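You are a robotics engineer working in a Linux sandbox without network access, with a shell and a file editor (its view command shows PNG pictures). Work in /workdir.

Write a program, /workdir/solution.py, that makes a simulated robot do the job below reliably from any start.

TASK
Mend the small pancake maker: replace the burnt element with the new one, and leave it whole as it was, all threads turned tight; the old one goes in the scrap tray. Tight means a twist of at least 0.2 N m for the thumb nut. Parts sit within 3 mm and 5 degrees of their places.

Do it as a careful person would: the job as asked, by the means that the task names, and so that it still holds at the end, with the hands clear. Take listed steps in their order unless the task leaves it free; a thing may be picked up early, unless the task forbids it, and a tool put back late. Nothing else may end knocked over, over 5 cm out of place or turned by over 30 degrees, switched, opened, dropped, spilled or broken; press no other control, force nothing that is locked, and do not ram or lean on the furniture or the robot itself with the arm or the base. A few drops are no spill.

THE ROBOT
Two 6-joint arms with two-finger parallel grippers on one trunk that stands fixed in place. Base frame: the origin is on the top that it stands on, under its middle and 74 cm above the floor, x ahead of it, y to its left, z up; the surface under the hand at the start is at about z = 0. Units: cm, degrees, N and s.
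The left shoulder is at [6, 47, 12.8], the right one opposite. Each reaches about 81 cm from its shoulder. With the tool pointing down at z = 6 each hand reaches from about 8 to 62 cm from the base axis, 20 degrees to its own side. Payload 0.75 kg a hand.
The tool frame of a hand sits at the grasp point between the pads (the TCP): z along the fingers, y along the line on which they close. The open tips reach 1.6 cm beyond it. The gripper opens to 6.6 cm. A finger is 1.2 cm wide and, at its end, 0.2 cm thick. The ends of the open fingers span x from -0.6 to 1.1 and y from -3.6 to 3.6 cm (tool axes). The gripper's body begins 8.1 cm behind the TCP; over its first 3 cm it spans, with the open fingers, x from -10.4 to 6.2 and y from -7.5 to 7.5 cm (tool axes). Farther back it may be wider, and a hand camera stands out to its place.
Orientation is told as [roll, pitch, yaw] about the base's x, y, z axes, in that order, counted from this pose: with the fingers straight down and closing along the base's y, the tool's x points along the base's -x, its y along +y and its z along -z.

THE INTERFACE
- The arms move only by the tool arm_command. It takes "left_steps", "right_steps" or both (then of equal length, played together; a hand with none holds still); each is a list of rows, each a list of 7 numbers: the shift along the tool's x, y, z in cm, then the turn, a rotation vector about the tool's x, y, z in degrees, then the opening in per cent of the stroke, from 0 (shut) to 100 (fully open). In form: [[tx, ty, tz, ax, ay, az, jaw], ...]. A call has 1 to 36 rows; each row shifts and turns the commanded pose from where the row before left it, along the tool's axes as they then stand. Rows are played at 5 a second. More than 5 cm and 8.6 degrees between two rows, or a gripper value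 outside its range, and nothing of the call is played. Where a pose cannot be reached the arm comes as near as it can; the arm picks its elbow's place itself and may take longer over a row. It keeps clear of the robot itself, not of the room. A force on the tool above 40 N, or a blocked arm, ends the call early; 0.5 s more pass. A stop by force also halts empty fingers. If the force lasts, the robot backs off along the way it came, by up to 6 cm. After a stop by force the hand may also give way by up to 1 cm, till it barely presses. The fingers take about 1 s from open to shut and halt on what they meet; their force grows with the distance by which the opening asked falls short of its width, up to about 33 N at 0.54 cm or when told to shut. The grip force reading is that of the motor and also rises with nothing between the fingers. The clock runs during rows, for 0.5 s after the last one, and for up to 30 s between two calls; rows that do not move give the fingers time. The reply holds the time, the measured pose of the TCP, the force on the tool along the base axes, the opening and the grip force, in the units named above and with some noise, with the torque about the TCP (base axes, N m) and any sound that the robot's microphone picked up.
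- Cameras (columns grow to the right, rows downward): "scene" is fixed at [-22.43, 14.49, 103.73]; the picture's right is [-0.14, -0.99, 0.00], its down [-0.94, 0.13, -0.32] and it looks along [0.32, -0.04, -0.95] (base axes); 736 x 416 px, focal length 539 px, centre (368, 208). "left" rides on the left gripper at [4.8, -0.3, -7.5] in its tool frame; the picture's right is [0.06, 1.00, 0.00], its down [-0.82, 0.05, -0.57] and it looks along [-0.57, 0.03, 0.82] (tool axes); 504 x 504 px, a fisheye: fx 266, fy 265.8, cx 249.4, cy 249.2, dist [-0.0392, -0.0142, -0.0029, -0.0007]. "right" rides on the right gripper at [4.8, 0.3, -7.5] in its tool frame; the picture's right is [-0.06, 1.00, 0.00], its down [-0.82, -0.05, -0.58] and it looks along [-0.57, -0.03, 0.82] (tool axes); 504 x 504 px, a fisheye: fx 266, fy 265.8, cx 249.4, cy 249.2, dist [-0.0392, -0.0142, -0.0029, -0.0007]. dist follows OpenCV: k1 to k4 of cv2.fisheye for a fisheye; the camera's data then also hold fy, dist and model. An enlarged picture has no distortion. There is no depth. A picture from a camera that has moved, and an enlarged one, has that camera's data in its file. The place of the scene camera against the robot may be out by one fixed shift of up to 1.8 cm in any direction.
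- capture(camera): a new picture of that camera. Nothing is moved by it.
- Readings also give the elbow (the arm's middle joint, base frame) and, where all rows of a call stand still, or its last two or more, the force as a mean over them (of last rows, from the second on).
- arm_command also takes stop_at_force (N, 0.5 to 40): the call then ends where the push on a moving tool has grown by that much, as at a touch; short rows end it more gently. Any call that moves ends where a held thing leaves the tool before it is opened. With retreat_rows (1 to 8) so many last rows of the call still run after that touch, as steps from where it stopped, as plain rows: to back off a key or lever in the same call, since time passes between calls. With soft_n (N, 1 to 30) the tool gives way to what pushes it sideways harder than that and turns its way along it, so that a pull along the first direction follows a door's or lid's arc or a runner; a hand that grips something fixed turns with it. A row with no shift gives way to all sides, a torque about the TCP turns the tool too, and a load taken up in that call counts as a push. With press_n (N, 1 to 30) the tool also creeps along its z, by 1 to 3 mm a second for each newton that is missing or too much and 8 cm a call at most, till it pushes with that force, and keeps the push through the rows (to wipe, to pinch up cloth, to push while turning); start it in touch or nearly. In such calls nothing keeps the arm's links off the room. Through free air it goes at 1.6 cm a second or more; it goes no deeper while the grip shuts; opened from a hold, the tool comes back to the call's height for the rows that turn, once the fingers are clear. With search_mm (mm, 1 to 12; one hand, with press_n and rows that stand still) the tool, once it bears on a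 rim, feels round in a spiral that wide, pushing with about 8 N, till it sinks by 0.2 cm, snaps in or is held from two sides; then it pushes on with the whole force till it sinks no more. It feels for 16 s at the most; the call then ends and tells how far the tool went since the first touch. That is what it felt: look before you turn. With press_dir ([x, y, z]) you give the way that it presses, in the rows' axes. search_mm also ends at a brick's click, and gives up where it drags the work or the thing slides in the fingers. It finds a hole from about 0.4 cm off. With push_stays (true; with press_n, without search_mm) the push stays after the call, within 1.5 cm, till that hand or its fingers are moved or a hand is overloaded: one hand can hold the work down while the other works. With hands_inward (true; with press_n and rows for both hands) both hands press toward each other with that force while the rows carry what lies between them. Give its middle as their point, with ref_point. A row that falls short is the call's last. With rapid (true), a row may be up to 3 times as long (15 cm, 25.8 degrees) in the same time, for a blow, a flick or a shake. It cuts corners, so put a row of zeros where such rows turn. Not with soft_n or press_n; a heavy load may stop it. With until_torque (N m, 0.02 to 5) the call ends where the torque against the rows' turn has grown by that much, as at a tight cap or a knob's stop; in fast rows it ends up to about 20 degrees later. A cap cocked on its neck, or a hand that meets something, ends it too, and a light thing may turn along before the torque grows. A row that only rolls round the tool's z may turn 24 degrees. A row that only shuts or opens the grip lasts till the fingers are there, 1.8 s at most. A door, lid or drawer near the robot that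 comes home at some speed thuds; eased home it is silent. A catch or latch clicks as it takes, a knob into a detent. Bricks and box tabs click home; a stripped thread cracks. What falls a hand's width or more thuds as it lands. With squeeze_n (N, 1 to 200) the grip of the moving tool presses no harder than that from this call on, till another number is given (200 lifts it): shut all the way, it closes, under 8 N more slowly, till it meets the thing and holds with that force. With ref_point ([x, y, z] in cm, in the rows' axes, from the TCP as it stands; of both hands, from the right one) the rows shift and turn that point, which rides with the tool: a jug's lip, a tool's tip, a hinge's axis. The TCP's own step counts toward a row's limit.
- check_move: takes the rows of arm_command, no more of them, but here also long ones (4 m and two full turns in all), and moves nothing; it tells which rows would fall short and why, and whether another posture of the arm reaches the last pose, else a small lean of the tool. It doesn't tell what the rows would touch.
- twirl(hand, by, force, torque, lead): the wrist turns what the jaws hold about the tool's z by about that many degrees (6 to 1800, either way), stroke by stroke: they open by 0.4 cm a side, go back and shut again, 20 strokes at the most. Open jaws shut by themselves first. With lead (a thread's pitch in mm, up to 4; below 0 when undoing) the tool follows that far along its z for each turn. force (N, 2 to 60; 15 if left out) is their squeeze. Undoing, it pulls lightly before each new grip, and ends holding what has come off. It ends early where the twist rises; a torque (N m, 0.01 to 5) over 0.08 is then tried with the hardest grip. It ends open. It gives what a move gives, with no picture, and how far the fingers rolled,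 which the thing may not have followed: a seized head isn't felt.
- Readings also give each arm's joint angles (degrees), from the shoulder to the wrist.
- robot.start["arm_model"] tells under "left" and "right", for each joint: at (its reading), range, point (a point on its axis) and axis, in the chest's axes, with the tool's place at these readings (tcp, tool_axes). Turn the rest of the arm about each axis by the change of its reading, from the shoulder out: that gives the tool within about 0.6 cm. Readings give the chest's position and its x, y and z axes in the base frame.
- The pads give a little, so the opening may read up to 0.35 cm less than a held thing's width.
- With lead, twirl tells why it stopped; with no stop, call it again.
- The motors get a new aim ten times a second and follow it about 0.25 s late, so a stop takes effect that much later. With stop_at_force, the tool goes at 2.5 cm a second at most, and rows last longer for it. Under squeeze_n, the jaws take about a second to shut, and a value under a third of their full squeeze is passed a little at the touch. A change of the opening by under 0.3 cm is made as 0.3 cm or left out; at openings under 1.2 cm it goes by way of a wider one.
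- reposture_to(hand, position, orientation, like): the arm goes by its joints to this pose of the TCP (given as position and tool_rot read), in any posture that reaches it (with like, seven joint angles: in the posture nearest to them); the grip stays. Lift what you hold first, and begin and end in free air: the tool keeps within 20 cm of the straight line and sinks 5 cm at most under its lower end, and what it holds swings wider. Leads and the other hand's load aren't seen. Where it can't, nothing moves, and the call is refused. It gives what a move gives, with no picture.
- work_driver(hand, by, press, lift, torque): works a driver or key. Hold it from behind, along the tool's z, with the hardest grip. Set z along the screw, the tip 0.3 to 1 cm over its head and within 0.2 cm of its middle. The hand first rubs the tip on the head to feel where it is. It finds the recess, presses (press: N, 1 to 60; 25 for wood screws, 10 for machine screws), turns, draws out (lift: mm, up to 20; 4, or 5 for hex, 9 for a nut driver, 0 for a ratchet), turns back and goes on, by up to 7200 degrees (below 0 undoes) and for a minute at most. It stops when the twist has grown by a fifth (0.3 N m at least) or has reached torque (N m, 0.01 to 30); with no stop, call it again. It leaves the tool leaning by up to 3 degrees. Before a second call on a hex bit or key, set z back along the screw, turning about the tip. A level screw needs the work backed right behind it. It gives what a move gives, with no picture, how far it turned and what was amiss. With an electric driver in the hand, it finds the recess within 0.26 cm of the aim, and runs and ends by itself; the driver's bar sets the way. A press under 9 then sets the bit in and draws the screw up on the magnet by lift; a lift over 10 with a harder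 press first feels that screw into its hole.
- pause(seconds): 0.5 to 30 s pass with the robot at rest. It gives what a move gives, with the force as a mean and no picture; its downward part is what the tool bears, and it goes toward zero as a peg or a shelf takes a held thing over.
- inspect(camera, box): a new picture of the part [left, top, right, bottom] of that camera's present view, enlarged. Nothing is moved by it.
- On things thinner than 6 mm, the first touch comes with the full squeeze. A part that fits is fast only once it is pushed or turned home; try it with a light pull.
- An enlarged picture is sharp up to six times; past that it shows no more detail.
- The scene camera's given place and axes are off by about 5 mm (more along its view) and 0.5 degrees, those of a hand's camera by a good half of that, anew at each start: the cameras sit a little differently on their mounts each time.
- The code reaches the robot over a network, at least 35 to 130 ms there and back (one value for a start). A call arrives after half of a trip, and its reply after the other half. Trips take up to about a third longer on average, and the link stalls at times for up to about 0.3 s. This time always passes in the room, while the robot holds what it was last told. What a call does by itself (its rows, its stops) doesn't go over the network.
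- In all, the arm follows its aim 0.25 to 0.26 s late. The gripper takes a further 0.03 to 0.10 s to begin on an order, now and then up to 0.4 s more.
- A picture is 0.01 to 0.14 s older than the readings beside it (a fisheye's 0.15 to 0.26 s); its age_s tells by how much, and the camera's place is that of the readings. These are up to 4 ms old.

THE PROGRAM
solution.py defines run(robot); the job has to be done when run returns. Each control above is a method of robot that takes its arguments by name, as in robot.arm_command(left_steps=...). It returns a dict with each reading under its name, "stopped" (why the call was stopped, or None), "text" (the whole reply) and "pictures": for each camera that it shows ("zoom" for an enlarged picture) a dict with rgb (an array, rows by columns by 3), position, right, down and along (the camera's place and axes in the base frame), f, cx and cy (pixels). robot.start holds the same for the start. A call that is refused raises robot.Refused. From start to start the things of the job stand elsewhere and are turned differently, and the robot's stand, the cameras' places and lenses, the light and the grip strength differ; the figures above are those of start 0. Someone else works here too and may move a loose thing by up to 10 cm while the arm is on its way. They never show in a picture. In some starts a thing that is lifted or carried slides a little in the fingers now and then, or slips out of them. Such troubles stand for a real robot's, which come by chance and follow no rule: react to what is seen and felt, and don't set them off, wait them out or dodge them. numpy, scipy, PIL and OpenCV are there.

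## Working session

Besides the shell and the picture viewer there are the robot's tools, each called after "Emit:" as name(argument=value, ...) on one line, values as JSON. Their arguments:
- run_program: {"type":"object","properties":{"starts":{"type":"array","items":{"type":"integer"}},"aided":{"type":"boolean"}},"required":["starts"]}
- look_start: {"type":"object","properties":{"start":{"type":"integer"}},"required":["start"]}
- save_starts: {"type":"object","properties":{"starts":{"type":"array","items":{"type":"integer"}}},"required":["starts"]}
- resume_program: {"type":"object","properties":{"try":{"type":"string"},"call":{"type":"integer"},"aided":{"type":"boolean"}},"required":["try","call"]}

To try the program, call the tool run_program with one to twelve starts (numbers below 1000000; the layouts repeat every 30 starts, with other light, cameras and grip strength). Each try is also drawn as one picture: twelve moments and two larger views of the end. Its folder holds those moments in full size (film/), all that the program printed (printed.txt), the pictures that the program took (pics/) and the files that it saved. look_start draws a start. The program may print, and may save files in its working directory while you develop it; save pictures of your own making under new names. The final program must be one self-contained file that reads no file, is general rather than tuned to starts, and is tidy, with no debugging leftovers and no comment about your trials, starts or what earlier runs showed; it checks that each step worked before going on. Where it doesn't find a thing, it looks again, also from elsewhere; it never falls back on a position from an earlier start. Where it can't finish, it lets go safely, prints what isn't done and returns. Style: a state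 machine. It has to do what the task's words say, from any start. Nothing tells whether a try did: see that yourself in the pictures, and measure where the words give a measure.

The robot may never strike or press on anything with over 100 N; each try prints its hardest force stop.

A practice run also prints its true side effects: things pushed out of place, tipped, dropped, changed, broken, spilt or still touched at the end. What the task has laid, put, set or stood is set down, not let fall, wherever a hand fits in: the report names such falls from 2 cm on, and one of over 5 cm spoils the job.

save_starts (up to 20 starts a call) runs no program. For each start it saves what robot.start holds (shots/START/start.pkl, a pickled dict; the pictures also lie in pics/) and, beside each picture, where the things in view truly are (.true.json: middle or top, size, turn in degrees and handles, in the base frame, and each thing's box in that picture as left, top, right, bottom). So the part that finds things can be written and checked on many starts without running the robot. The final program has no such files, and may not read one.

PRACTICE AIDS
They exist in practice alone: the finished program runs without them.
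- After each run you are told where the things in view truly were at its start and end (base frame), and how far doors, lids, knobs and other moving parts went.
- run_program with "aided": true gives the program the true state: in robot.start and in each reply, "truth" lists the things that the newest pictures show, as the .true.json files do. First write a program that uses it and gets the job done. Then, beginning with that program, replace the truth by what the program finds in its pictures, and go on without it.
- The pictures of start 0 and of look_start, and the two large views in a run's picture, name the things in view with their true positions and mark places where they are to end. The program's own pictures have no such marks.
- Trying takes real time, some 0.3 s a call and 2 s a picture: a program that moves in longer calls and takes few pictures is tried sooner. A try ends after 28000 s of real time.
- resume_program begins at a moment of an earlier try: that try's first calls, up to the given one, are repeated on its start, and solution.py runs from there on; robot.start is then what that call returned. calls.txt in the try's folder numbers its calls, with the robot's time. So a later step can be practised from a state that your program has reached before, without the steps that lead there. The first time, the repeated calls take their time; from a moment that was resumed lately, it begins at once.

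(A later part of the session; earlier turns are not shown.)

View /tmp/m.png

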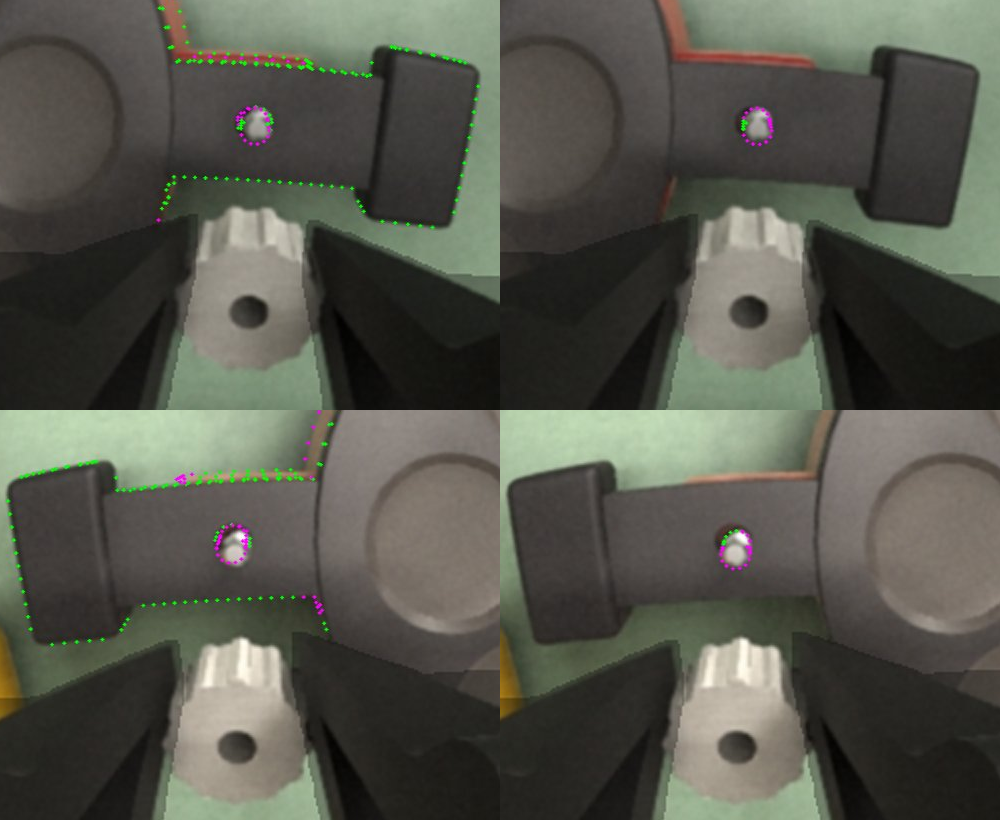

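```bash
cd /workdir && wc -l src/*.py dev/tail.py /tmp/t.py && cat src/p0_head.py src/p1*.py
```

```text
   83 src/p0_head.py
  378 src/p1_view.py
   55 src/p2_parts.py
  282 src/p3_arm.py
   61 src/p4_room.py
  140 src/p5_hands.py
  478 src/p6_job.py
  117 dev/tail.py
   29 /tmp/t.py
 1623 total
"""Mend the small pancake maker: swap the burnt element for the new one.

Lengths are in cm, angles in degrees, poses are 4 x 4 matrices in the base frame.
"""
import math

import cv2
import numpy as np
from scipy.optimize import least_squares
from scipy.spatial.transform import Rotation

HANDS = ("left", "right")
UP = np.array([0.0, 0.0, 1.0])


# ---------------------------------------------------------------- geometry

def frame(position=(0, 0, 0), axes=None):
    pose = np.eye(4)
    pose[:3, 3] = position
    if axes is not None:
        pose[:3, :3] = axes
    return pose


def turn(vector):
    """The rotation matrix of a rotation vector in degrees."""
    return cv2.Rodrigues(np.radians(np.asarray(vector, float)))[0]


def turn_of(axes):
    """The rotation vector, in degrees, of a rotation matrix."""
    return Rotation.from_matrix(axes).as_rotvec(degrees=True)


def flat(x, y, z=0.0, yaw=0.0):
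    return frame((x, y, z), turn((0, 0, yaw)))


def inverse(pose):
    return frame(-pose[:3, :3].T @ pose[:3, 3], pose[:3, :3].T)


def apply(pose, points):
    return np.asarray(points, float) @ pose[:3, :3].T + pose[:3, 3]


def shifted(pose, shift):
    return frame(pose[:3, 3] + shift, pose[:3, :3])


def unit(vectors):
    return vectors / (np.linalg.norm(vectors, axis=-1, keepdims=True) + 1e-12)


def length(vector):
    return float(np.linalg.norm(vector))


def heading(vector):
    return math.degrees(math.atan2(vector[1], vector[0]))


def yaw_of(pose):
    return heading(pose[:3, 0])


def tilt_of(pose):
    return math.degrees(math.acos(np.clip(pose[2, 2], -1, 1)))


def wrap(angle, period=360.0):
    return (angle + period / 2) % period - period / 2


def swing(start, end):
    """The smallest rotation that takes one direction to another."""
    axis = np.cross(start, end)
    return turn(unit(axis) * math.degrees(math.atan2(length(axis), np.dot(start, end))))


def ramp(values, low, high):
    return np.clip((values - low) / (high - low), 0, 1)


# ---------------------------------------------------------------- pictures

# One finger's outline as its camera sees it, in the tool's axes with the jaws shut: back edge, tip, inner edge.
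FINGER = np.array([[1.54, 1.33, -1.5], [0.92, -0.06, 1.6], [-0.09, -0.06, 1.6], [-1.36, 0.23, -2.5]])
FINGER_SHADOW = np.array([[2.0, 12, -1.5], [-9, 12, -6], [-9, -4, -6], [-3.2, -4, -6.5], [-2.6, 0.4, -6]])

GRID_STEP = 0.5
GRID = np.stack(np.meshgrid(np.arange(-25, 65, GRID_STEP), np.arange(-60, 70, GRID_STEP), indexing="ij"), axis=-1)


def camera_pose(shot):
    left, _, right = np.linalg.svd(np.column_stack([shot["right"], shot["down"], shot["along"]]))
    return frame(shot["position"], left @ right)


class View:
    """One hand camera picture, with its lens, its place and maps of what each pixel looks like."""

    def __init__(self, shot, pose, table_colour=None):
        self.pose = pose
        self.focal = np.array([shot["f"], shot.get("fy", shot["f"])])
        self.centre = np.array([shot["cx"], shot["cy"]])
        self.lens = shot["dist"] if shot.get("model") == "fisheye" else None
        self.rgb = cv2.GaussianBlur(shot["rgb"].astype(np.float32), (0, 0), 0.7) + 6
        self.valid = np.ones(self.rgb.shape[:2], np.uint8)
        if self.lens is not None:
            rows, cols = np.indices(self.valid.shape)
            self.valid[np.hypot(cols - self.centre[0], rows - self.centre[1]) > 0.98 * shot["f"]] = 0
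        self.valid[:3] = self.valid[-3:] = self.valid[:, :3] = self.valid[:, -3:] = 0
        self.table_colour = self.commonest_green() if table_colour is None else table_colour
        self.maps = self.classify()

    def commonest_green(self):
        """The table's colour, which serves as the white balance."""
        rgb = self.rgb[self.valid > 0][::5]
        rgb = rgb[(rgb[:, 1] > 70) & (rgb.max(axis=1) < 245)]
        chroma = np.log(rgb[:, [0, 2]] / rgb[:, [1]])
        green = (chroma.sum(axis=1) < -0.2) & (chroma[:, 0] < 0.12) & (chroma[:, 1] > -0.5)
        near = np.abs(chroma - np.median(chroma[green], axis=0)).max(axis=1) < 0.06
        return np.median(rgb[near], axis=0)

    def classify(self):
        ratio = self.rgb / self.table_colour.astype(np.float32)
        warm, blue = np.log(ratio[..., 0] / ratio[..., 1]), np.log(ratio[..., 2] / ratio[..., 1])
        light = ratio.mean(axis=2)
        table = ramp(np.abs(warm), 0.14, 0.05) * ramp(light, 0.3, 0.45)
        sure = (table > 0.9) & (self.valid > 0)
        if sure.sum() > 3000:
            light /= np.median(light[sure])
        grey = ramp(warm, 0.04, 0.15) * ramp(warm, 0.38, 0.27) * ramp(blue, -0.12, -0.02)
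        red = ramp(warm, 0.28, 0.6) * ramp(blue, -0.2, -0.08)
        dark = np.maximum(grey * ramp(light, 1.1, 0.7), ramp(light, 0.45, 0.3) * (1 - red))
        return {"table": table, "grey": grey, "red": red, "dark": dark * (1 - 0.4 * ramp(light, 0.35, 0.7)),
                "brown": ramp(warm, 0.19, 0.27) * ramp(warm, 0.5, 0.4) * ramp(blue, -0.22, -0.14) * ramp(light, 1.1, 0.8),
                "yellow": ramp(blue, -0.45, -0.7) * ramp(warm, 0.15, 0.3),
                "card": ramp(blue, -0.14, -0.22) * ramp(warm, 0.3, 0.42) * ramp(light, 0.3, 0.45),
                "pale": np.maximum(grey * ramp(light, 0.5, 0.95), ramp(light, 1.35, 1.6) * ramp(blue, -0.2, -0.1))}

    def blank_gripper(self, tool, opening):
        hidden = np.zeros_like(self.valid)
        corners = np.r_[FINGER[::-1], FINGER_SHADOW, FINGER[-1:]] + [0, opening / 2, 0]
        for side in (1, -1):
            border = apply(tool, along_path(corners * [1, side, 1], 0.15)[0])
            cv2.fillPoly(hidden, [self.project(border).round().astype(np.int32)], 1)
        self.valid[cv2.dilate(hidden, np.ones((5, 5), np.uint8)) > 0] = 0

    def project(self, points):
        points = apply(inverse(self.pose), points)
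        if self.lens is None:
            return points[..., :2] / np.maximum(points[..., 2:], 1e-3) * self.focal + self.centre
        radius = np.hypot(points[..., 0], points[..., 1]) + 1e-9
        angle = np.minimum(np.arctan2(radius, points[..., 2]), 1.5)
        bent = angle * (1 + sum(k * angle ** (2 * i + 2) for i, k in enumerate(self.lens)))
        return points[..., :2] * (bent / radius)[..., None] * self.focal + self.centre

    @staticmethod
    def read(image, pixels):
        """The picture's or a map's values at an array of pixels; zero outside."""
        grid = np.ascontiguousarray(pixels.reshape(-1, pixels.shape[-2], 2), np.float32)
        values = cv2.remap(image, grid, None, cv2.INTER_LINEAR)
        return values.reshape(pixels.shape[:-1] + image.shape[2:])

    def from_above(self, look, height):
        """A map laid on the table's grid at some height, and which cells are in good view."""
        points = np.dstack([GRID, np.full(GRID.shape[:2], height)])
        pixels = self.project(points)
        steep = unit(self.pose[:3, 3] - points)[..., 2] > 0.4
        return self.read(self.maps[look], pixels), (self.read(self.valid, pixels) > 0) & steep


# ---------------------------------------------------------------- solids, of which the models are made

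def along_path(corners, step):
    """Evenly spread points on a path of straight pieces, and the path's direction at each."""
    corners = np.asarray(corners, float)
    ends = np.r_[0, np.cumsum(np.linalg.norm(np.diff(corners, axis=0), axis=1))]
    count = max(1, round(ends[-1] / step))
    places = (np.arange(count) + 0.5) * ends[-1] / count
    points = np.column_stack([np.interp(places, ends, corners[:, i]) for i in range(3)])
    return points, unit(np.diff(corners, axis=0))[np.searchsorted(ends, places) - 1]


def arc(x, y, z, radius, start=0.0, end=360.0):
    angles = np.radians(np.linspace(start, end, 73))
    return np.column_stack([x + radius * np.cos(angles), y + radius * np.sin(angles), np.full(73, z)])


def slab(eye, rays, low, high):
    """Where rays enter and leave the space between two values, axis by axis."""
    rays = np.where(np.abs(rays) < 1e-9, 1e-9, rays)
    first, second = (low - eye) / rays, (high - eye) / rays
    return np.minimum(first, second), np.maximum(first, second)


class Box:
    def __init__(self, look, x, y, size, heights, fillet=0.0, step=0.35):
        self.look, self.fillet = look, fillet
        self.low = np.array([x - size[0] / 2, y - size[1] / 2, heights[0]]) + fillet
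        self.high = np.array([x + size[0] / 2, y + size[1] / 2, heights[1]]) - fillet
        ends = np.array([self.low, self.high])
        corners = [(i, j, k) for i in (0, 1) for j in (0, 1) for k in (0, 1)]
        self.lines = [along_path([ends[a, (0, 1, 2)], ends[b, (0, 1, 2)]], step) for a in corners for b in corners
                      if a < b and np.abs(np.subtract(a, b)).sum() == 1]

    def edges(self, eye):
        return self.lines

    def hit(self, eye, rays, core):
        inset = 0.01 if core else -self.fillet
        enter, leave = slab(eye, rays, self.low + inset, self.high - inset)
        enter, leave = enter.max(axis=1), leave.min(axis=1)
        return np.where((enter < leave) & (enter > 0), enter, np.inf)


class Drum:
    """An upright cylinder, hollow if it has a bore."""

    def __init__(self, look, x, y, radius, heights, bore=0.0, step=0.5):
        self.look, self.fillet, self.step = look, 0.0, step
        self.middle, self.radius, self.heights, self.bore = np.array([x, y]), radius, heights, bore
        self.lines = [along_path(arc(x, y, z, r), min(step, r / 2)) for z in heights for r in (radius, bore) if r]

    def edges(self, eye):
        toward = eye[:2] - self.middle
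        spread = math.acos(min(1.0, self.radius / (length(toward) + 1e-9)))
        angles = math.atan2(toward[1], toward[0]) + np.array([-spread, spread])
        feet = self.middle + self.radius * np.column_stack([np.cos(angles), np.sin(angles)])
        return self.lines + [along_path([[*foot, z] for z in self.heights], self.step) for foot in feet]

    def within(self, eye, rays, radius):
        offset = eye[:2] - self.middle
        square = (rays[:, :2] ** 2).sum(axis=1) + 1e-12
        middle = -(rays[:, :2] @ offset) / square
        reach = middle ** 2 - (offset @ offset - radius ** 2) / square
        half = np.sign(reach) * np.sqrt(np.abs(reach))
        return middle - half, middle + half

    def hit(self, eye, rays, core):
        top, bottom = slab(eye[2], rays[:, 2], self.heights[0] + 0.01, self.heights[1] - 0.01)
        enter, leave = self.within(eye, rays, self.radius - 0.015)
        enter, leave = np.maximum(enter, top), np.minimum(leave, bottom)
        if self.bore:
            near, far = self.within(eye, rays, self.bore + 0.015)
            enter = np.where((near < enter) & (enter < far), far, enter)
        return np.where((enter < leave) & (enter > 0), enter, np.inf)


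class Strap(Box):
    """A flat box with upright holes through it."""

    def __init__(self, look, size, heights, holes, radius):
        super().__init__(look, 0, 0, size, heights, step=0.25)
        self.holes = [Drum(look, x, y, radius, heights, step=0.2) for x, y in holes]
        self.lines += [line for hole in self.holes for line in hole.lines]

    def hit(self, eye, rays, core):
        depth = super().hit(eye, rays, core)
        top, bottom = slab(eye[2], rays[:, 2], self.low[2] + 0.01, self.high[2] - 0.01)
        for hole in self.holes:
            near, far = hole.within(eye, rays, hole.radius + 0.015)
            depth = np.where((near < top) & (top < far), np.where(far < bottom, far, np.inf), depth)
        return depth


class Tube:
    def __init__(self, look, path, radius, step=0.4):
        self.look, self.fillet = look, radius
        self.lines = [along_path(path, step)]

    def edges(self, eye):
        return self.lines

    def hit(self, eye, rays, core):
        offsets = self.lines[0][0] - eye
        depth = rays @ offsets.T
        inside = (offsets ** 2).sum(axis=1) - depth ** 2 < (1.2 * self.fillet) ** 2
        return np.where(inside, depth + 2 * self.fillet * core, np.inf).min(axis=1)


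def first_hit(bodies, eye, rays, core=False):
    """How far each ray gets, and the look of what it meets; bodies are pairs of solids and a pose."""
    depths, looks = [np.full(len(rays), 1e6)], [""]
    for solids, pose in bodies:
        local_eye, local_rays = apply(inverse(pose), eye), rays @ pose[:3, :3]
        depths += [solid.hit(local_eye, local_rays, core) for solid in solids]
        looks += [solid.look for solid in solids]
    return np.min(depths, axis=0), np.array(looks)[np.argmin(depths, axis=0)]


class Part:
    """A rigid thing made of solids; those without a look only hide what is behind them.

    blob (look, radius, point) is the patch by which it is spotted, rests are the ways it may lie.
    """

    def __init__(self, name, solids, middle, blob=None, rests=(np.eye(4),), slack=(2, 2, 0.4, 1, 1, 6), least=40, share=0.55,
                 faint=False):
        self.name, self.solids, self.middle = name, solids, np.array(middle, float)
        self.blob, self.rests, self.slack = blob, rests, slack
        self.least, self.share, self.faint = least, share, faint

    def outline(self, eye, others=()):
        """The edges seen from a point: places, outward directions and looks, all in the part's own axes."""
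        pieces = [(*line, solid) for solid in self.solids if solid.look for line in solid.edges(eye)]
        points, tangents = (np.vstack([piece[i] for piece in pieces] * 2) for i in (0, 1))
        looks = np.array([piece[2].look for piece in pieces for _ in piece[0]] * 2)
        fillets = np.array([piece[2].fillet for piece in pieces for _ in piece[0]] * 2)[:, None]
        tangents[len(points) // 2:] *= -1
        outward = unit(np.cross(tangents, points - eye))
        distance = np.linalg.norm(points - eye, axis=1)
        bodies = [(self.solids, np.eye(4)), *others]
        margin = 0.008 * distance[:, None]
        seen = first_hit(bodies, eye, unit(points - eye), core=True)[0] > distance - 0.05
        seen &= first_hit(bodies, eye, unit(points - 0.5 * margin * outward - eye))[1] == looks
        depth, beyond = first_hit(bodies, eye, unit(points + (1.42 * fillets + margin) * outward - eye))
        seen &= (beyond != looks) & (depth > distance - 1.0)
        return (points + fillets * outward)[seen], outward[seen], looks[seen]


class OpenFingers:
    """The outline of both open fingers, in the tool's axes."""
    middle, slack, least, share, faint = np.array([4.8, 0, -7.5]), (0.3,) * 6, 30, 0.4, False

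    def __init__(self, opening):
        self.paths = [along_path((FINGER + [0, opening / 2, 0]) * [1, side, 1], 0.2) for side in (1, -1)]

    def outline(self, eye, others=()):
        points = np.vstack([path for path, _ in self.paths])
        tangents = np.vstack([self.paths[0][1], -self.paths[1][1]])
        return points, unit(np.cross(points - eye, tangents)), np.array(["dark"] * len(points))


# ---------------------------------------------------------------- finding parts in pictures

WIDE, NEAR, CLOSE = (24, 16, 11, 7, 4, 2.5), (12, 8, 5, 3, 2.5), (6, 4, 2.5)


def find_edges(view, pixels, normals, looks, reach, faint):
    """For each point the offset along its normal at which its look ends, and how clearly it does.

    With faint, a step in brightness counts a little even where the look goes on.
    """
    offsets = np.arange(-reach - 2, reach + 2.1, 0.5)
    lines = pixels[:, None] + offsets[:, None] * normals[:, None]
    share = np.zeros(lines.shape[:2], np.float32)
    for look in set(looks):
        share[looks == look] = view.read(view.maps[look], lines[looks == look])
    colours = view.read(view.rgb, lines)
    usable = view.read(view.valid, lines) > 0
    slope = np.linalg.norm(colours[:, 5:-3] - colours[:, 3:-5], axis=2)
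    step = faint * share[:, :-8] * ramp(slope / colours[:, 4:-4].sum(axis=2).clip(100), 0.005, 0.03)
    drop = np.maximum(share[:, :-8] - share[:, 8:], 0.4 * step) * usable[:, :-8] * usable[:, 8:]
    score = drop * np.sqrt(slope) * (1 - 0.5 * (offsets[4:-4] / reach) ** 2)
    best = np.clip(score.argmax(axis=1), 2, score.shape[1] - 3)
    rows = np.arange(len(best))[:, None]
    window = best[:, None] + np.arange(-2, 3)
    weights = slope[rows, window] ** 3 + 1e-6
    found = (offsets[4:-4][window] * weights).sum(axis=1) / weights.sum(axis=1)
    return found, drop[rows[:, 0], best], usable[:, len(offsets) // 2]


class Fit:
    """A fitted pose, with the share and the number of outline points matched and the pose's uncertainty."""

    def __init__(self, part, pose, share=0.0, count=0, information=None):
        self.pose, self.share, self.count, self.information = pose, share, count, information
        self.good = share > part.share and count >= part.least
        self.merit = share * share * count


def fit(views, part, guess, reaches=NEAR, slack=None, others=()):
    """Moves a part from a guessed pose until its outline lies on the edges in the pictures.

    slack holds how far the guess may be off: three shifts and three turns in the part's own axes.
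    """
    slack, change = np.asarray(part.slack if slack is None else slack, float), np.zeros(6)
    pivot = frame(part.middle)

    def posed(values):
        return guess @ pivot @ frame(values[:3], turn(values[3:])) @ inverse(pivot)

    def misses(values):
        at = posed(values)
        return np.concatenate([((v.project(apply(at, p)) - q) * n).sum(axis=1) for v, p, q, n, _ in matches])

    for reach in reaches:
        matches, in_view, pose = [], 0, posed(change)
        nearby = [(other.solids, inverse(pose) @ place) for other, place in others]
        for view in views:
            points, outward, looks = part.outline(apply(inverse(pose), view.pose[:3, 3]), nearby)
            if len(points):
                pixels = view.project(apply(pose, points))
                normals = unit(view.project(apply(pose, points + 0.02 * outward)) - pixels)
                found, clarity, usable = find_edges(view, pixels, normals, looks, reach, part.faint and reach < 7)
                clear = clarity > 0.2
                in_view += usable.sum()
                matches.append((view, points[clear], (pixels + found[:, None] * normals)[clear], normals[clear],
                                ramp(clarity[clear], 0, 0.6)))
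        if sum(len(match[1]) for match in matches) < 8:
            return Fit(part, pose)
        clarity = np.concatenate([match[4] for match in matches])
        miss = misses(change)
        slopes = np.column_stack([(misses(change + 0.01 * axis) - miss) / 0.01 for axis in np.eye(6)])
        step = np.zeros(6)
        for scale in np.geomspace(reach, max(0.8, reach / 5), 6):
            weights = clarity / (1 + ((miss + slopes @ step) / scale) ** 2) ** 2 / max(1.5, reach / 2) ** 2
            information = slopes.T @ (weights[:, None] * slopes) + np.diag(slack ** -2)
            step = -np.linalg.solve(information, slopes.T @ (weights * miss) + change / slack ** 2)
        change = change + step
    count = int((np.abs(miss + slopes @ step) < 1.5).sum())
    return Fit(part, posed(change), count / in_view, count, information)


def blobs(view, look, radius, height, region, most=4):
    """The middles of the patches of a look and a size that stand out from their surroundings."""
    values, seen = view.from_above(look, height)
    span = int(1.6 * radius / GRID_STEP) + 4
    distance = np.hypot(*np.mgrid[-span:span + 1, -span:span + 1]) * GRID_STEP
    means = []
    for mask in (distance <= radius, (distance > 1.2 * radius + 0.8) & (distance <= 1.5 * radius + 1.8)):
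        kernel = (mask / mask.sum()).astype(np.float32)
        cover = cv2.filter2D(seen.astype(np.float32), -1, kernel)
        means.append(cv2.filter2D(values * seen, -1, kernel) / np.maximum(cover, 0.6))
    contrast, middles = (means[0] - means[1]) * region, []
    while len(middles) < most and contrast.max() > 0.2:
        middles.append(GRID[np.unravel_index(contrast.argmax(), contrast.shape)])
        contrast[np.linalg.norm(GRID - middles[-1], axis=2) < radius + 2] = 0
    return middles


def around(pose, radius):
    """The cells of the table's grid near a pose."""
    return np.linalg.norm(GRID - pose[:2, 3], axis=2) < radius


def search(view, part, region=True, slack=None):
    """Looks for a part anywhere in a region of the table; gives the best fit, or None."""
    look, radius, height = part.blob
    points, outward, looks = part.outline(part.middle + 40 * UP)
    probes = np.stack([points - 0.3 * outward, points + 0.8 * outward])[:, ::2]
    maps = {name: cv2.GaussianBlur(view.maps[name] * view.valid, (0, 0), 2.0) for name in set(looks)}
    nudges = [(0, 0), (0.5, 0), (-0.5, 0), (0, 0.5), (0, -0.5)]
    fits = []
    for middle in blobs(view, look, radius, height, region):
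        poses = np.array([flat(*(middle + nudge), 0, yaw) @ rest
                          for rest in part.rests for yaw in range(0, 360, 12) for nudge in nudges])
        pixels = view.project(np.einsum("nij,spj->nspi", poses[:, :3, :3], probes) + poses[:, None, None, :3, 3])
        score = np.zeros(len(poses))
        for name, image in maps.items():
            values = view.read(image, pixels[:, :, looks[::2] == name])
            score += (values[:, 0] - values[:, 1]).sum(axis=1)
        for _ in range(3):
            best = poses[score.argmax()]
            fits.append(fit([view], part, best, WIDE[1:], slack))
            score[np.einsum("nij,ij->n", poses[:, :3, :3], best[:3, :3]) > 2.8] = -np.inf
    return max((found for found in fits if found.good), key=lambda found: found.merit, default=None)
```

```bash
cd /workdir && cat src/p2*.py src/p3*.py
```

```text
# ---------------------------------------------------------------- the parts
# Each is modelled where it sits in the whole maker: z from the table, studs along y, the front panel toward -x.

SIDE = {"left": 1, "right": -1}
STUD_Y, STUD_TOP, RIM, PLATE_TOP = 10.4, 5.8, 4.48, 4.9
HANDLE_Y, HANDLE_BOTTOM = 14.4, 3.3
SOCKET_TOP, PIN_TIP, RING_Z = 2.7, 1.5, 4.07
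NUT_HEIGHT, NUT_WIDTH, BLOCK_WIDTH, HANDLE_WIDTH = 2.2, 2.55, 4.2, 2.4
TRAY_FLOOR = 0.4

HOUSING = [Drum("red", 0, 0, 8.6, (1.35, RIM), bore=7.78), Drum("", 0, 0, 7.78, (0, 1.35)),
           Box("dark", -8.9, 0, (1.4, 6.0), (1.45, 3.9), 0.3), Box("dark", 8.8, 0, (0.9, 2.8), (0.8, 3.0), 0.1),
           *[Box("red", 0, side * 10.0, (3.0, 3.3), (2.8, RIM), 0.05) for side in (1, -1)]]
STUDS = [Drum("grey", 0, side * STUD_Y, 0.3, (RIM, STUD_TOP), step=0.3) for side in (1, -1)]
SOCKET = [Box("", 0, 0, (2.8, 4.6), (1.35, SOCKET_TOP)),
          *[Drum("dark", 0, side * 1.2, 0.29, (SOCKET_TOP - 0.3, SOCKET_TOP + 0.02)) for side in (1, -1)]]
LID = [Drum("dark", 0, 0, 8.6, (RIM, PLATE_TOP)), Strap("dark", (2.8, 27.4), (RIM, PLATE_TOP), [(0, STUD_Y), (0, -STUD_Y)], 0.39),
       *[Box("dark", 0, side * HANDLE_Y, (4.4, HANDLE_WIDTH), (HANDLE_BOTTOM, 5.13), 0.35) for side in (1, -1)]]


def knob(y, seat):
    top = seat + NUT_HEIGHT
    return [Drum("pale", 0, y, 1.24, (seat + 0.55, top), step=0.25), Drum("dark", 0, y, 0.31, (top - 0.3, top + 0.02))]


def lying(block_height, tip=(0, 0, 0)):
    """An element's pose with the middle of its block at some height over the origin, tipped by a turn."""
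    return frame((0, 0, block_height), turn(tip)) @ frame((0, 0, -3.6))


def element(name, tube_look, tube_radius, block_look, blob_look):
    leg = np.array([[1.1, 1.2, RING_Z], [4.64, 1.2, RING_Z], [5.09, 1.75, RING_Z]])
    path = np.r_[leg, arc(0, 0, RING_Z, 5.6, 25.5, 334.5), leg[::-1] * [1, -1, 1]]
    solids = [Tube(tube_look, path, tube_radius), Box(block_look, 0, 0, (2.2, BLOCK_WIDTH), (2.75, 4.42), 0.22, 0.2)]
    rests = [ON_ITS_PINS, lying(2.6)] + [lying(2.3, (angle * x, angle * y, 0)) for angle in (10, 20)
                                         for x, y in ((1, 0), (-1, 0), (0, 1), (0, -1))]
    return Part(name, solids, (0, 0, 3.6), (blob_look, 1.2, 2.6), rests, (2, 2, 1, 12, 12, 15), 70)


ON_ITS_PINS = lying(1.98, (0, 22, 0))
PLATE_RESTS = [frame((0, 0, -HANDLE_BOTTOM)), np.eye(4)] + [frame((0, 0, 3), turn((tip, 0, 0))) @ frame((0, 0, -RIM)) for tip in (9, -9)]
MAKER = Part("the maker", HOUSING + LID + knob(STUD_Y, PLATE_TOP) + knob(-STUD_Y, PLATE_TOP), (0, 0, RIM),
             ("dark", 8.0, PLATE_TOP), least=90)
LIDDED = Part("the maker", HOUSING + LID + STUDS, (0, 0, RIM), ("dark", 8.0, PLATE_TOP), least=60)
BASE = Part("the open maker", HOUSING + STUDS + SOCKET, (0, 0, RIM), ("grey", 7.0, 3.0), least=60)
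PLATE = Part("the plate", LID, (0, 0, RIM), ("dark", 8.0, 3.0), PLATE_RESTS, (2, 2, 1, 6, 3, 6), 40, 0.6, True)
PLATE_HELD = Part(PLATE.name, LID, (2, HANDLE_Y, 4.2), faint=True)
NUT = Part("a thumb nut", knob(0, 0), (0, 0, 1.4), ("pale", 1.1, 1.8), slack=(2, 2, 0.3, 2, 2, 0.01), least=22)
STUD = Part("a stud", STUDS[:1], (0, STUD_Y, STUD_TOP), least=8)
OLD = element("the burnt element", "dark", 0.34, "brown", "brown")
NEW = element("the new element", "grey", 0.28, "grey", "pale")
NEW_INSIDE = Part(NEW.name, NEW.solids, NEW.middle, least=60, share=0.5, faint=True)
TRAY = Part("the scrap tray", [Box("yellow", 0, 0, (15.8, 16.8), (0, 3.6), 0.5, 0.6)], (0, 0, 2), ("yellow", 7.5, 2.0))


# ---------------------------------------------------------------- the arms

DOWN = np.diag([-1.0, 1.0, -1.0])
STROKE = 6.6
JOINTS = [0, 1, 3, 4, 5, 6]
JOINT_PLAY = np.array([0.09, 0.63, 0.42, 0.22, 0.2, 0.13])
ELBOW_LIMIT = 50.0


class Setback(Exception):
    """A step did not work out; it is taken up again from a fresh look."""


def pointing_down(x, y, z, yaw=0.0, pitch=0.0):
    return frame((x, y, z), turn((0, 0, yaw)) @ turn((0, pitch, 0)) @ DOWN)


def backed_off(tool, distance):
    return tool @ frame((0, 0, -distance))


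def raised(pose, height):
    """The pose, lifted to a height if it is below it."""
    return shifted(pose, max(0.0, height - pose[2, 3]) * UP)


class Arm:
    """One arm: its kinematics, its calibration and what it last read."""

    def __init__(self, hand, start):
        model = start["arm_model"][hand]
        chest = frame(start["chest position"], np.transpose(start["chest axes"]))
        self.hand = hand
        self.zero = np.array(model["at"], float)[JOINTS]
        self.limits = np.array(model["range"], float)[JOINTS]
        self.points = apply(chest, np.array(model["point"])[JOINTS])
        self.axes = unit(np.array(model["axis"])[JOINTS] @ chest[:3, :3].T)
        left, _, right = np.linalg.svd(np.transpose(model["tool_axes"]))
        self.home = chest @ frame(model["tcp"], left @ right)
        self.shoulder = self.points[1]
        self.upper_arm = length(self.points[2] - self.shoulder)
        self.span = self.upper_arm + length(self.points[4] - self.points[2])
        self.offsets, self.shift = np.zeros(6), np.zeros(3)
        self.play, self.jaw = np.zeros(6), 100.0
        self.update(start)
        self.camera = self.given_camera = inverse(self.read_pose) @ camera_pose(start["pictures"][hand])
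        self.table_colour = View(start["pictures"][hand], np.eye(4)).table_colour

    def update(self, reply):
        axes = Rotation.from_euler("xyz", reply[self.hand + "_tool_rot"], degrees=True).as_matrix() @ DOWN
        self.read_pose = frame(reply[self.hand + "_position"], axes)
        self.joints = self.inverse_kinematics(self.read_pose, np.array(reply[self.hand + "_joint angles"])[JOINTS])
        self.opening = reply[self.hand + "_opening"]
        self.force = np.array(reply[self.hand + "_ft_force"])
        self.moment = np.array(reply[self.hand + "_moment"])

    def chain(self, joints):
        """The tool's pose at these joint angles, and a point on each joint's axis with its direction."""
        axes, shift, points, directions = np.eye(3), np.zeros(3), [], []
        for point, axis, angle in zip(self.points, self.axes, joints - self.zero):
            points.append(axes @ point + shift)
            directions.append(axes @ axis)
            axes = axes @ turn(axis * angle)
            shift = points[-1] - axes @ point
        return frame(shift, axes) @ self.home, np.array(points), np.array(directions)

    def inverse_kinematics(self, goal, joints):
        joints = np.array(joints, float)
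        for _ in range(30):
            pose, points, directions = self.chain(joints)
            miss = np.r_[goal[:3, 3] - pose[:3, 3], cv2.Rodrigues(goal[:3, :3] @ pose[:3, :3].T)[0].ravel()]
            if np.abs(miss).max() < 1e-4:
                break
            slopes = np.vstack([np.cross(directions, pose[:3, 3] - points).T, directions.T])
            step = np.degrees(np.linalg.lstsq(slopes, miss, rcond=None)[0])
            joints += step * min(1.0, 25 / np.abs(step).max())
        return joints

    def pose_at(self, joints):
        """Where the tool truly is when the joints read so."""
        return shifted(self.chain(joints + self.offsets)[0], self.shift)

    @property
    def pose(self):
        return self.pose_at(self.joints)

    def wrist(self, tool):
        return (tool @ inverse(self.home) @ np.r_[self.points[4], 1])[:3]

    def stretch(self, tool):
        """By how much the arm is short of being straight at a pose."""
        return self.span - length(self.wrist(tool) - self.shoulder)

    def rough_joints(self, tool):
        """Joint angles with the shoulder's swivel and the wrist's roll about right for a pose."""
        swivel = wrap(heading(self.wrist(tool) - self.shoulder) - heading(self.points[4] - self.shoulder))
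        roll = self.zero[5] + (yaw_of(tool) - yaw_of(self.home) - swivel) * np.sign(self.axes[5, 2])
        return np.r_[self.zero[0] + swivel * self.axes[0, 2], self.zero[1:5], wrap(roll)]

    def joints_for(self, tool):
        """The readings at which the tool truly has this pose, with the elbow up."""
        joints = self.inverse_kinematics(shifted(tool, -self.shift), self.rough_joints(tool)) - self.offsets
        return np.r_[joints[:5], wrap(joints[5])]

    def elbow_out(self, tool):
        """How far the elbow stands out sideways beyond the space over the robot's own base."""
        line = self.wrist(tool) - self.shoulder
        along = (length(line) ** 2 + self.upper_arm ** 2 - (self.span - self.upper_arm) ** 2) / (2 * length(line))
        across = math.sqrt(max(0.0, self.upper_arm ** 2 - along ** 2))
        elbow = self.shoulder + along * unit(line) + across * unit(UP - unit(line) * unit(line)[2])
        return abs(elbow[1]) - ELBOW_LIMIT

    def eased(self, tool):
        """A pose near to this one, in free air, at which the arm is neither folded back nor straight."""
        outward = unit((tool[:3, 3] - self.shoulder) * [1, 1, 0])
        while self.stretch(tool) < 1.5:
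            tool = shifted(tool, -0.5 * outward)
        while self.elbow_out(tool) > 0:
            tool = shifted(tool, 0.5 * outward)
        return tool

    def strain(self, tool):
        """A cost for working at a pose: the arm nearly straight or folded, or the wrist near its stop."""
        radius, above = length((tool[:3, 3] - self.shoulder)[:2]), shifted(tool, 3 * UP)
        return (10 * max(0.0, 3.0 - self.stretch(above)) ** 2 + 0.1 * max(0.0, 22 - radius) ** 2
                + 0.3 * max(0.0, self.elbow_out(above) + 2) ** 2
                + 0.2 * max(0.0, abs(self.rough_joints(tool)[5]) - 150) ** 2 + 0.002 * (180 - tilt_of(tool)) ** 2)

    def between(self, start, end):
        """Poses that the tool passes on its way from one pose to another."""
        first, last = self.joints_for(start), self.joints_for(end)
        return np.array([frame(start[:3, 3] + share * (end - start)[:3, 3], self.pose_at(first + share * (last - first))[:3, :3])
                         for share in np.linspace(0, 1, 13)])

    def trend(self, start, end):
        """How far each joint would go if it kept the pace at which it leaves on a straight line between two postures."""
        first, last = self.chain(start)[0], self.chain(end)[0]
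        near = frame(0.9 * first[:3, 3] + 0.1 * last[:3, 3], self.chain(0.9 * start + 0.1 * end)[0][:3, :3])
        return 10 * (self.inverse_kinematics(near, start) - start)

    def path(self, waypoints, pace):
        """Commanded poses along straight lines through the waypoints, making up for the joints' play."""
        def leaning(trend, play):
            return np.where(np.abs(trend) > 0.04, np.sign(trend) * JOINT_PLAY, play)

        goals = [self.joints_for(waypoint) for waypoint in waypoints]
        joints, play = self.joints, leaning(self.trend(self.joints, goals[0]), self.play)
        poses = [self.chain(joints + self.play)[0], self.chain(joints + play)[0]]
        for goal in goals:
            next_play = leaning(-self.trend(goal, joints), play)
            start, end = joints + play, goal + next_play
            origin, target = poses[-1][:3, 3], self.chain(end)[0][:3, 3]
            sweep = [self.chain(start + (end - start) * share)[0][:3, :3] for share in np.linspace(0, 1, 7)]
            angle = 6 * max(length(turn_of(a.T @ b)) for a, b in zip(sweep, sweep[1:]))
            count = max(1, math.ceil(length(target - origin) / pace), math.ceil(angle / min(8.0, 3 * pace + 1.5)))
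            for share in np.arange(1, count + 1) / count:
                poses.append(frame(origin + (target - origin) * share, self.chain(start + (end - start) * share)[0][:3, :3]))
            joints, play = goal, next_play
        return poses, joints, play

    def holds(self, width):
        return self.jaw == 0 and width - 0.75 < self.opening < width + 0.45


class Shot:
    """A hand camera picture with the arm's state when it was taken."""

    def __init__(self, arm, picture):
        self.arm, self.picture, self.opening = arm, picture, arm.opening
        self.joints = arm.inverse_kinematics(camera_pose(picture) @ inverse(arm.given_camera), arm.joints)

    def view(self):
        tool = self.arm.pose_at(self.joints)
        view = View(self.picture, tool @ self.arm.camera, self.arm.table_colour)
        view.tool = tool
        view.blank_gripper(tool, self.opening)
        return view


class Rig:
    """The robot's two arms and their cameras."""

    def __init__(self, robot):
        self.robot = robot
        self.arms = {hand: Arm(hand, robot.start) for hand in HANDS}
        self.heard = ""

    def call(self, control, **arguments):
        reply = getattr(self.robot, control)(**arguments)
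        for arm in self.arms.values():
            arm.update(reply)
        self.heard += "".join(line for line in reply["text"].splitlines() if line.startswith("heard"))
        return reply

    def shoot(self, hand):
        return Shot(self.arms[hand], self.robot.capture(camera=hand)["pictures"][hand])

    def look(self, hand):
        return self.shoot(hand).view()

    def play(self, rows, **options):
        """Plays rows of any number for one hand or both; gives the reason if they were stopped."""
        count = max(len(own) for own in rows.values())
        rows = {hand: own + [[0.0] * 6 + own[-1][6:]] * (count - len(own)) for hand, own in rows.items()}
        for first in range(0, count, 36):
            steps = {hand + "_steps": [[float(value) for value in row] for row in own[first:first + 36]]
                     for hand, own in rows.items()}
            reply = self.call("arm_command", **steps, **options)
            stopped = reply["stopped"] or ("out of reach" if "out of reach" in reply["text"] else None)
            if stopped:
                break
        for hand, own in rows.items():
            self.arms[hand].jaw = own[-1][6]
        return stopped

    def go(self, goals, pace=4.0, rest=1, opening=None, **options):
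        """Moves hands to poses, or through lists of poses; gives the reason if the move was stopped."""
        rows, plans = {}, {}
        for hand, goal in goals.items():
            arm = self.arms[hand]
            jaw = arm.jaw if opening is None else min(100.0, 100 * opening / STROKE)
            poses, joints, play = arm.path(goal if isinstance(goal, list) else [goal], pace)
            steps = [inverse(a) @ b for a, b in zip(poses, poses[1:])]
            rows[hand] = [[*step[:3, 3], *turn_of(step[:3, :3]), jaw] for step in steps] + [[0.0] * 6 + [jaw]] * rest
            plans[hand] = (arm.joints, joints + play, play)
        stopped = self.play(rows, **options)
        for hand, (before, command, play) in plans.items():
            arm = self.arms[hand]
            lag = np.clip(command - arm.joints, -JOINT_PLAY, JOINT_PLAY)
            arm.play = np.zeros(6) if stopped else np.where(np.abs(arm.joints - before) > 0.25, play, lag)
        return stopped

    def move(self, goals, pace=4.0, **options):
        """A move through free air."""
        stopped = self.go(goals, pace, **options)
        if stopped:
            raise Setback("a move was stopped: " + stopped)

    def miss(self, hand, goal):
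        """How far a hand is from a pose, in cm; a degree counts as a millimetre."""
        difference = inverse(goal) @ self.arms[hand].pose
        return max(length(difference[:3, 3]), 0.1 * length(turn_of(difference[:3, :3])))

    def settle(self, goals, within=0.08, tries=4, pace=1.5, **options):
        """Moves hands to poses and corrects them until they are there."""
        for _ in range(tries):
            self.move(goals, pace, **options)
            goals = {hand: goal for hand, goal in goals.items() if self.miss(hand, goal) > within}
            if not goals:
                break

    def grip(self, hands, opening, **options):
        self.play({hand: [[0.0] * 6 + [min(100.0, 100 * opening / STROKE)]] * 2 for hand in hands}, **options)

    def calibrate_camera(self, shots):
        """Finds where a hand's camera truly sits, from how it sees the open fingers."""
        arm = shots[0].arm
        views = [View(shot.picture, arm.given_camera, arm.table_colour) for shot in shots]
        found = fit(views, OpenFingers(STROKE), np.eye(4), WIDE[1:])
        if found.good:
            arm.camera = inverse(found.pose) @ arm.given_camera

    def calibrate_arms(self, sightings, guess):
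        """Finds the joints' offsets from shots of one part that stands on the table; gives that part's pose."""
        floor = np.diag(np.array([0.04] * 3 + [0.15] * 3) ** 2)
        seen = [(shot, inverse(shot.arm.pose_at(shot.joints)) @ found.pose @ frame(MAKER.middle),
                 np.linalg.cholesky(np.linalg.inv(np.linalg.inv(found.information) + floor)).T)
                for shot, found in sightings]
        spread = np.r_[np.tile([2.0] * 6 + [0.3] * 3, 2), 100, 100, 100]

        def misses(values):
            for arm, own in zip(self.arms.values(), values[:18].reshape(2, 9)):
                arm.offsets, arm.shift = own[:6].copy(), own[6:].copy()
            standing = flat(guess[0, 3] + values[18], guess[1, 3] + values[19], MAKER.middle[2], yaw_of(guess) + values[20])
            gaps = [(inverse(shot.arm.pose_at(shot.joints) @ relative) @ standing, weight) for shot, relative, weight in seen]
            return np.concatenate([weight @ np.r_[gap[:3, 3], turn_of(gap[:3, :3])] for gap, weight in gaps] + [values / spread])

        values = least_squares(misses, np.zeros(21), loss="soft_l1", f_scale=2.0).x
        misses(values)
        return flat(guess[0, 3] + values[18], guess[1, 3] + values[19], 0, yaw_of(guess) + values[20])
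```

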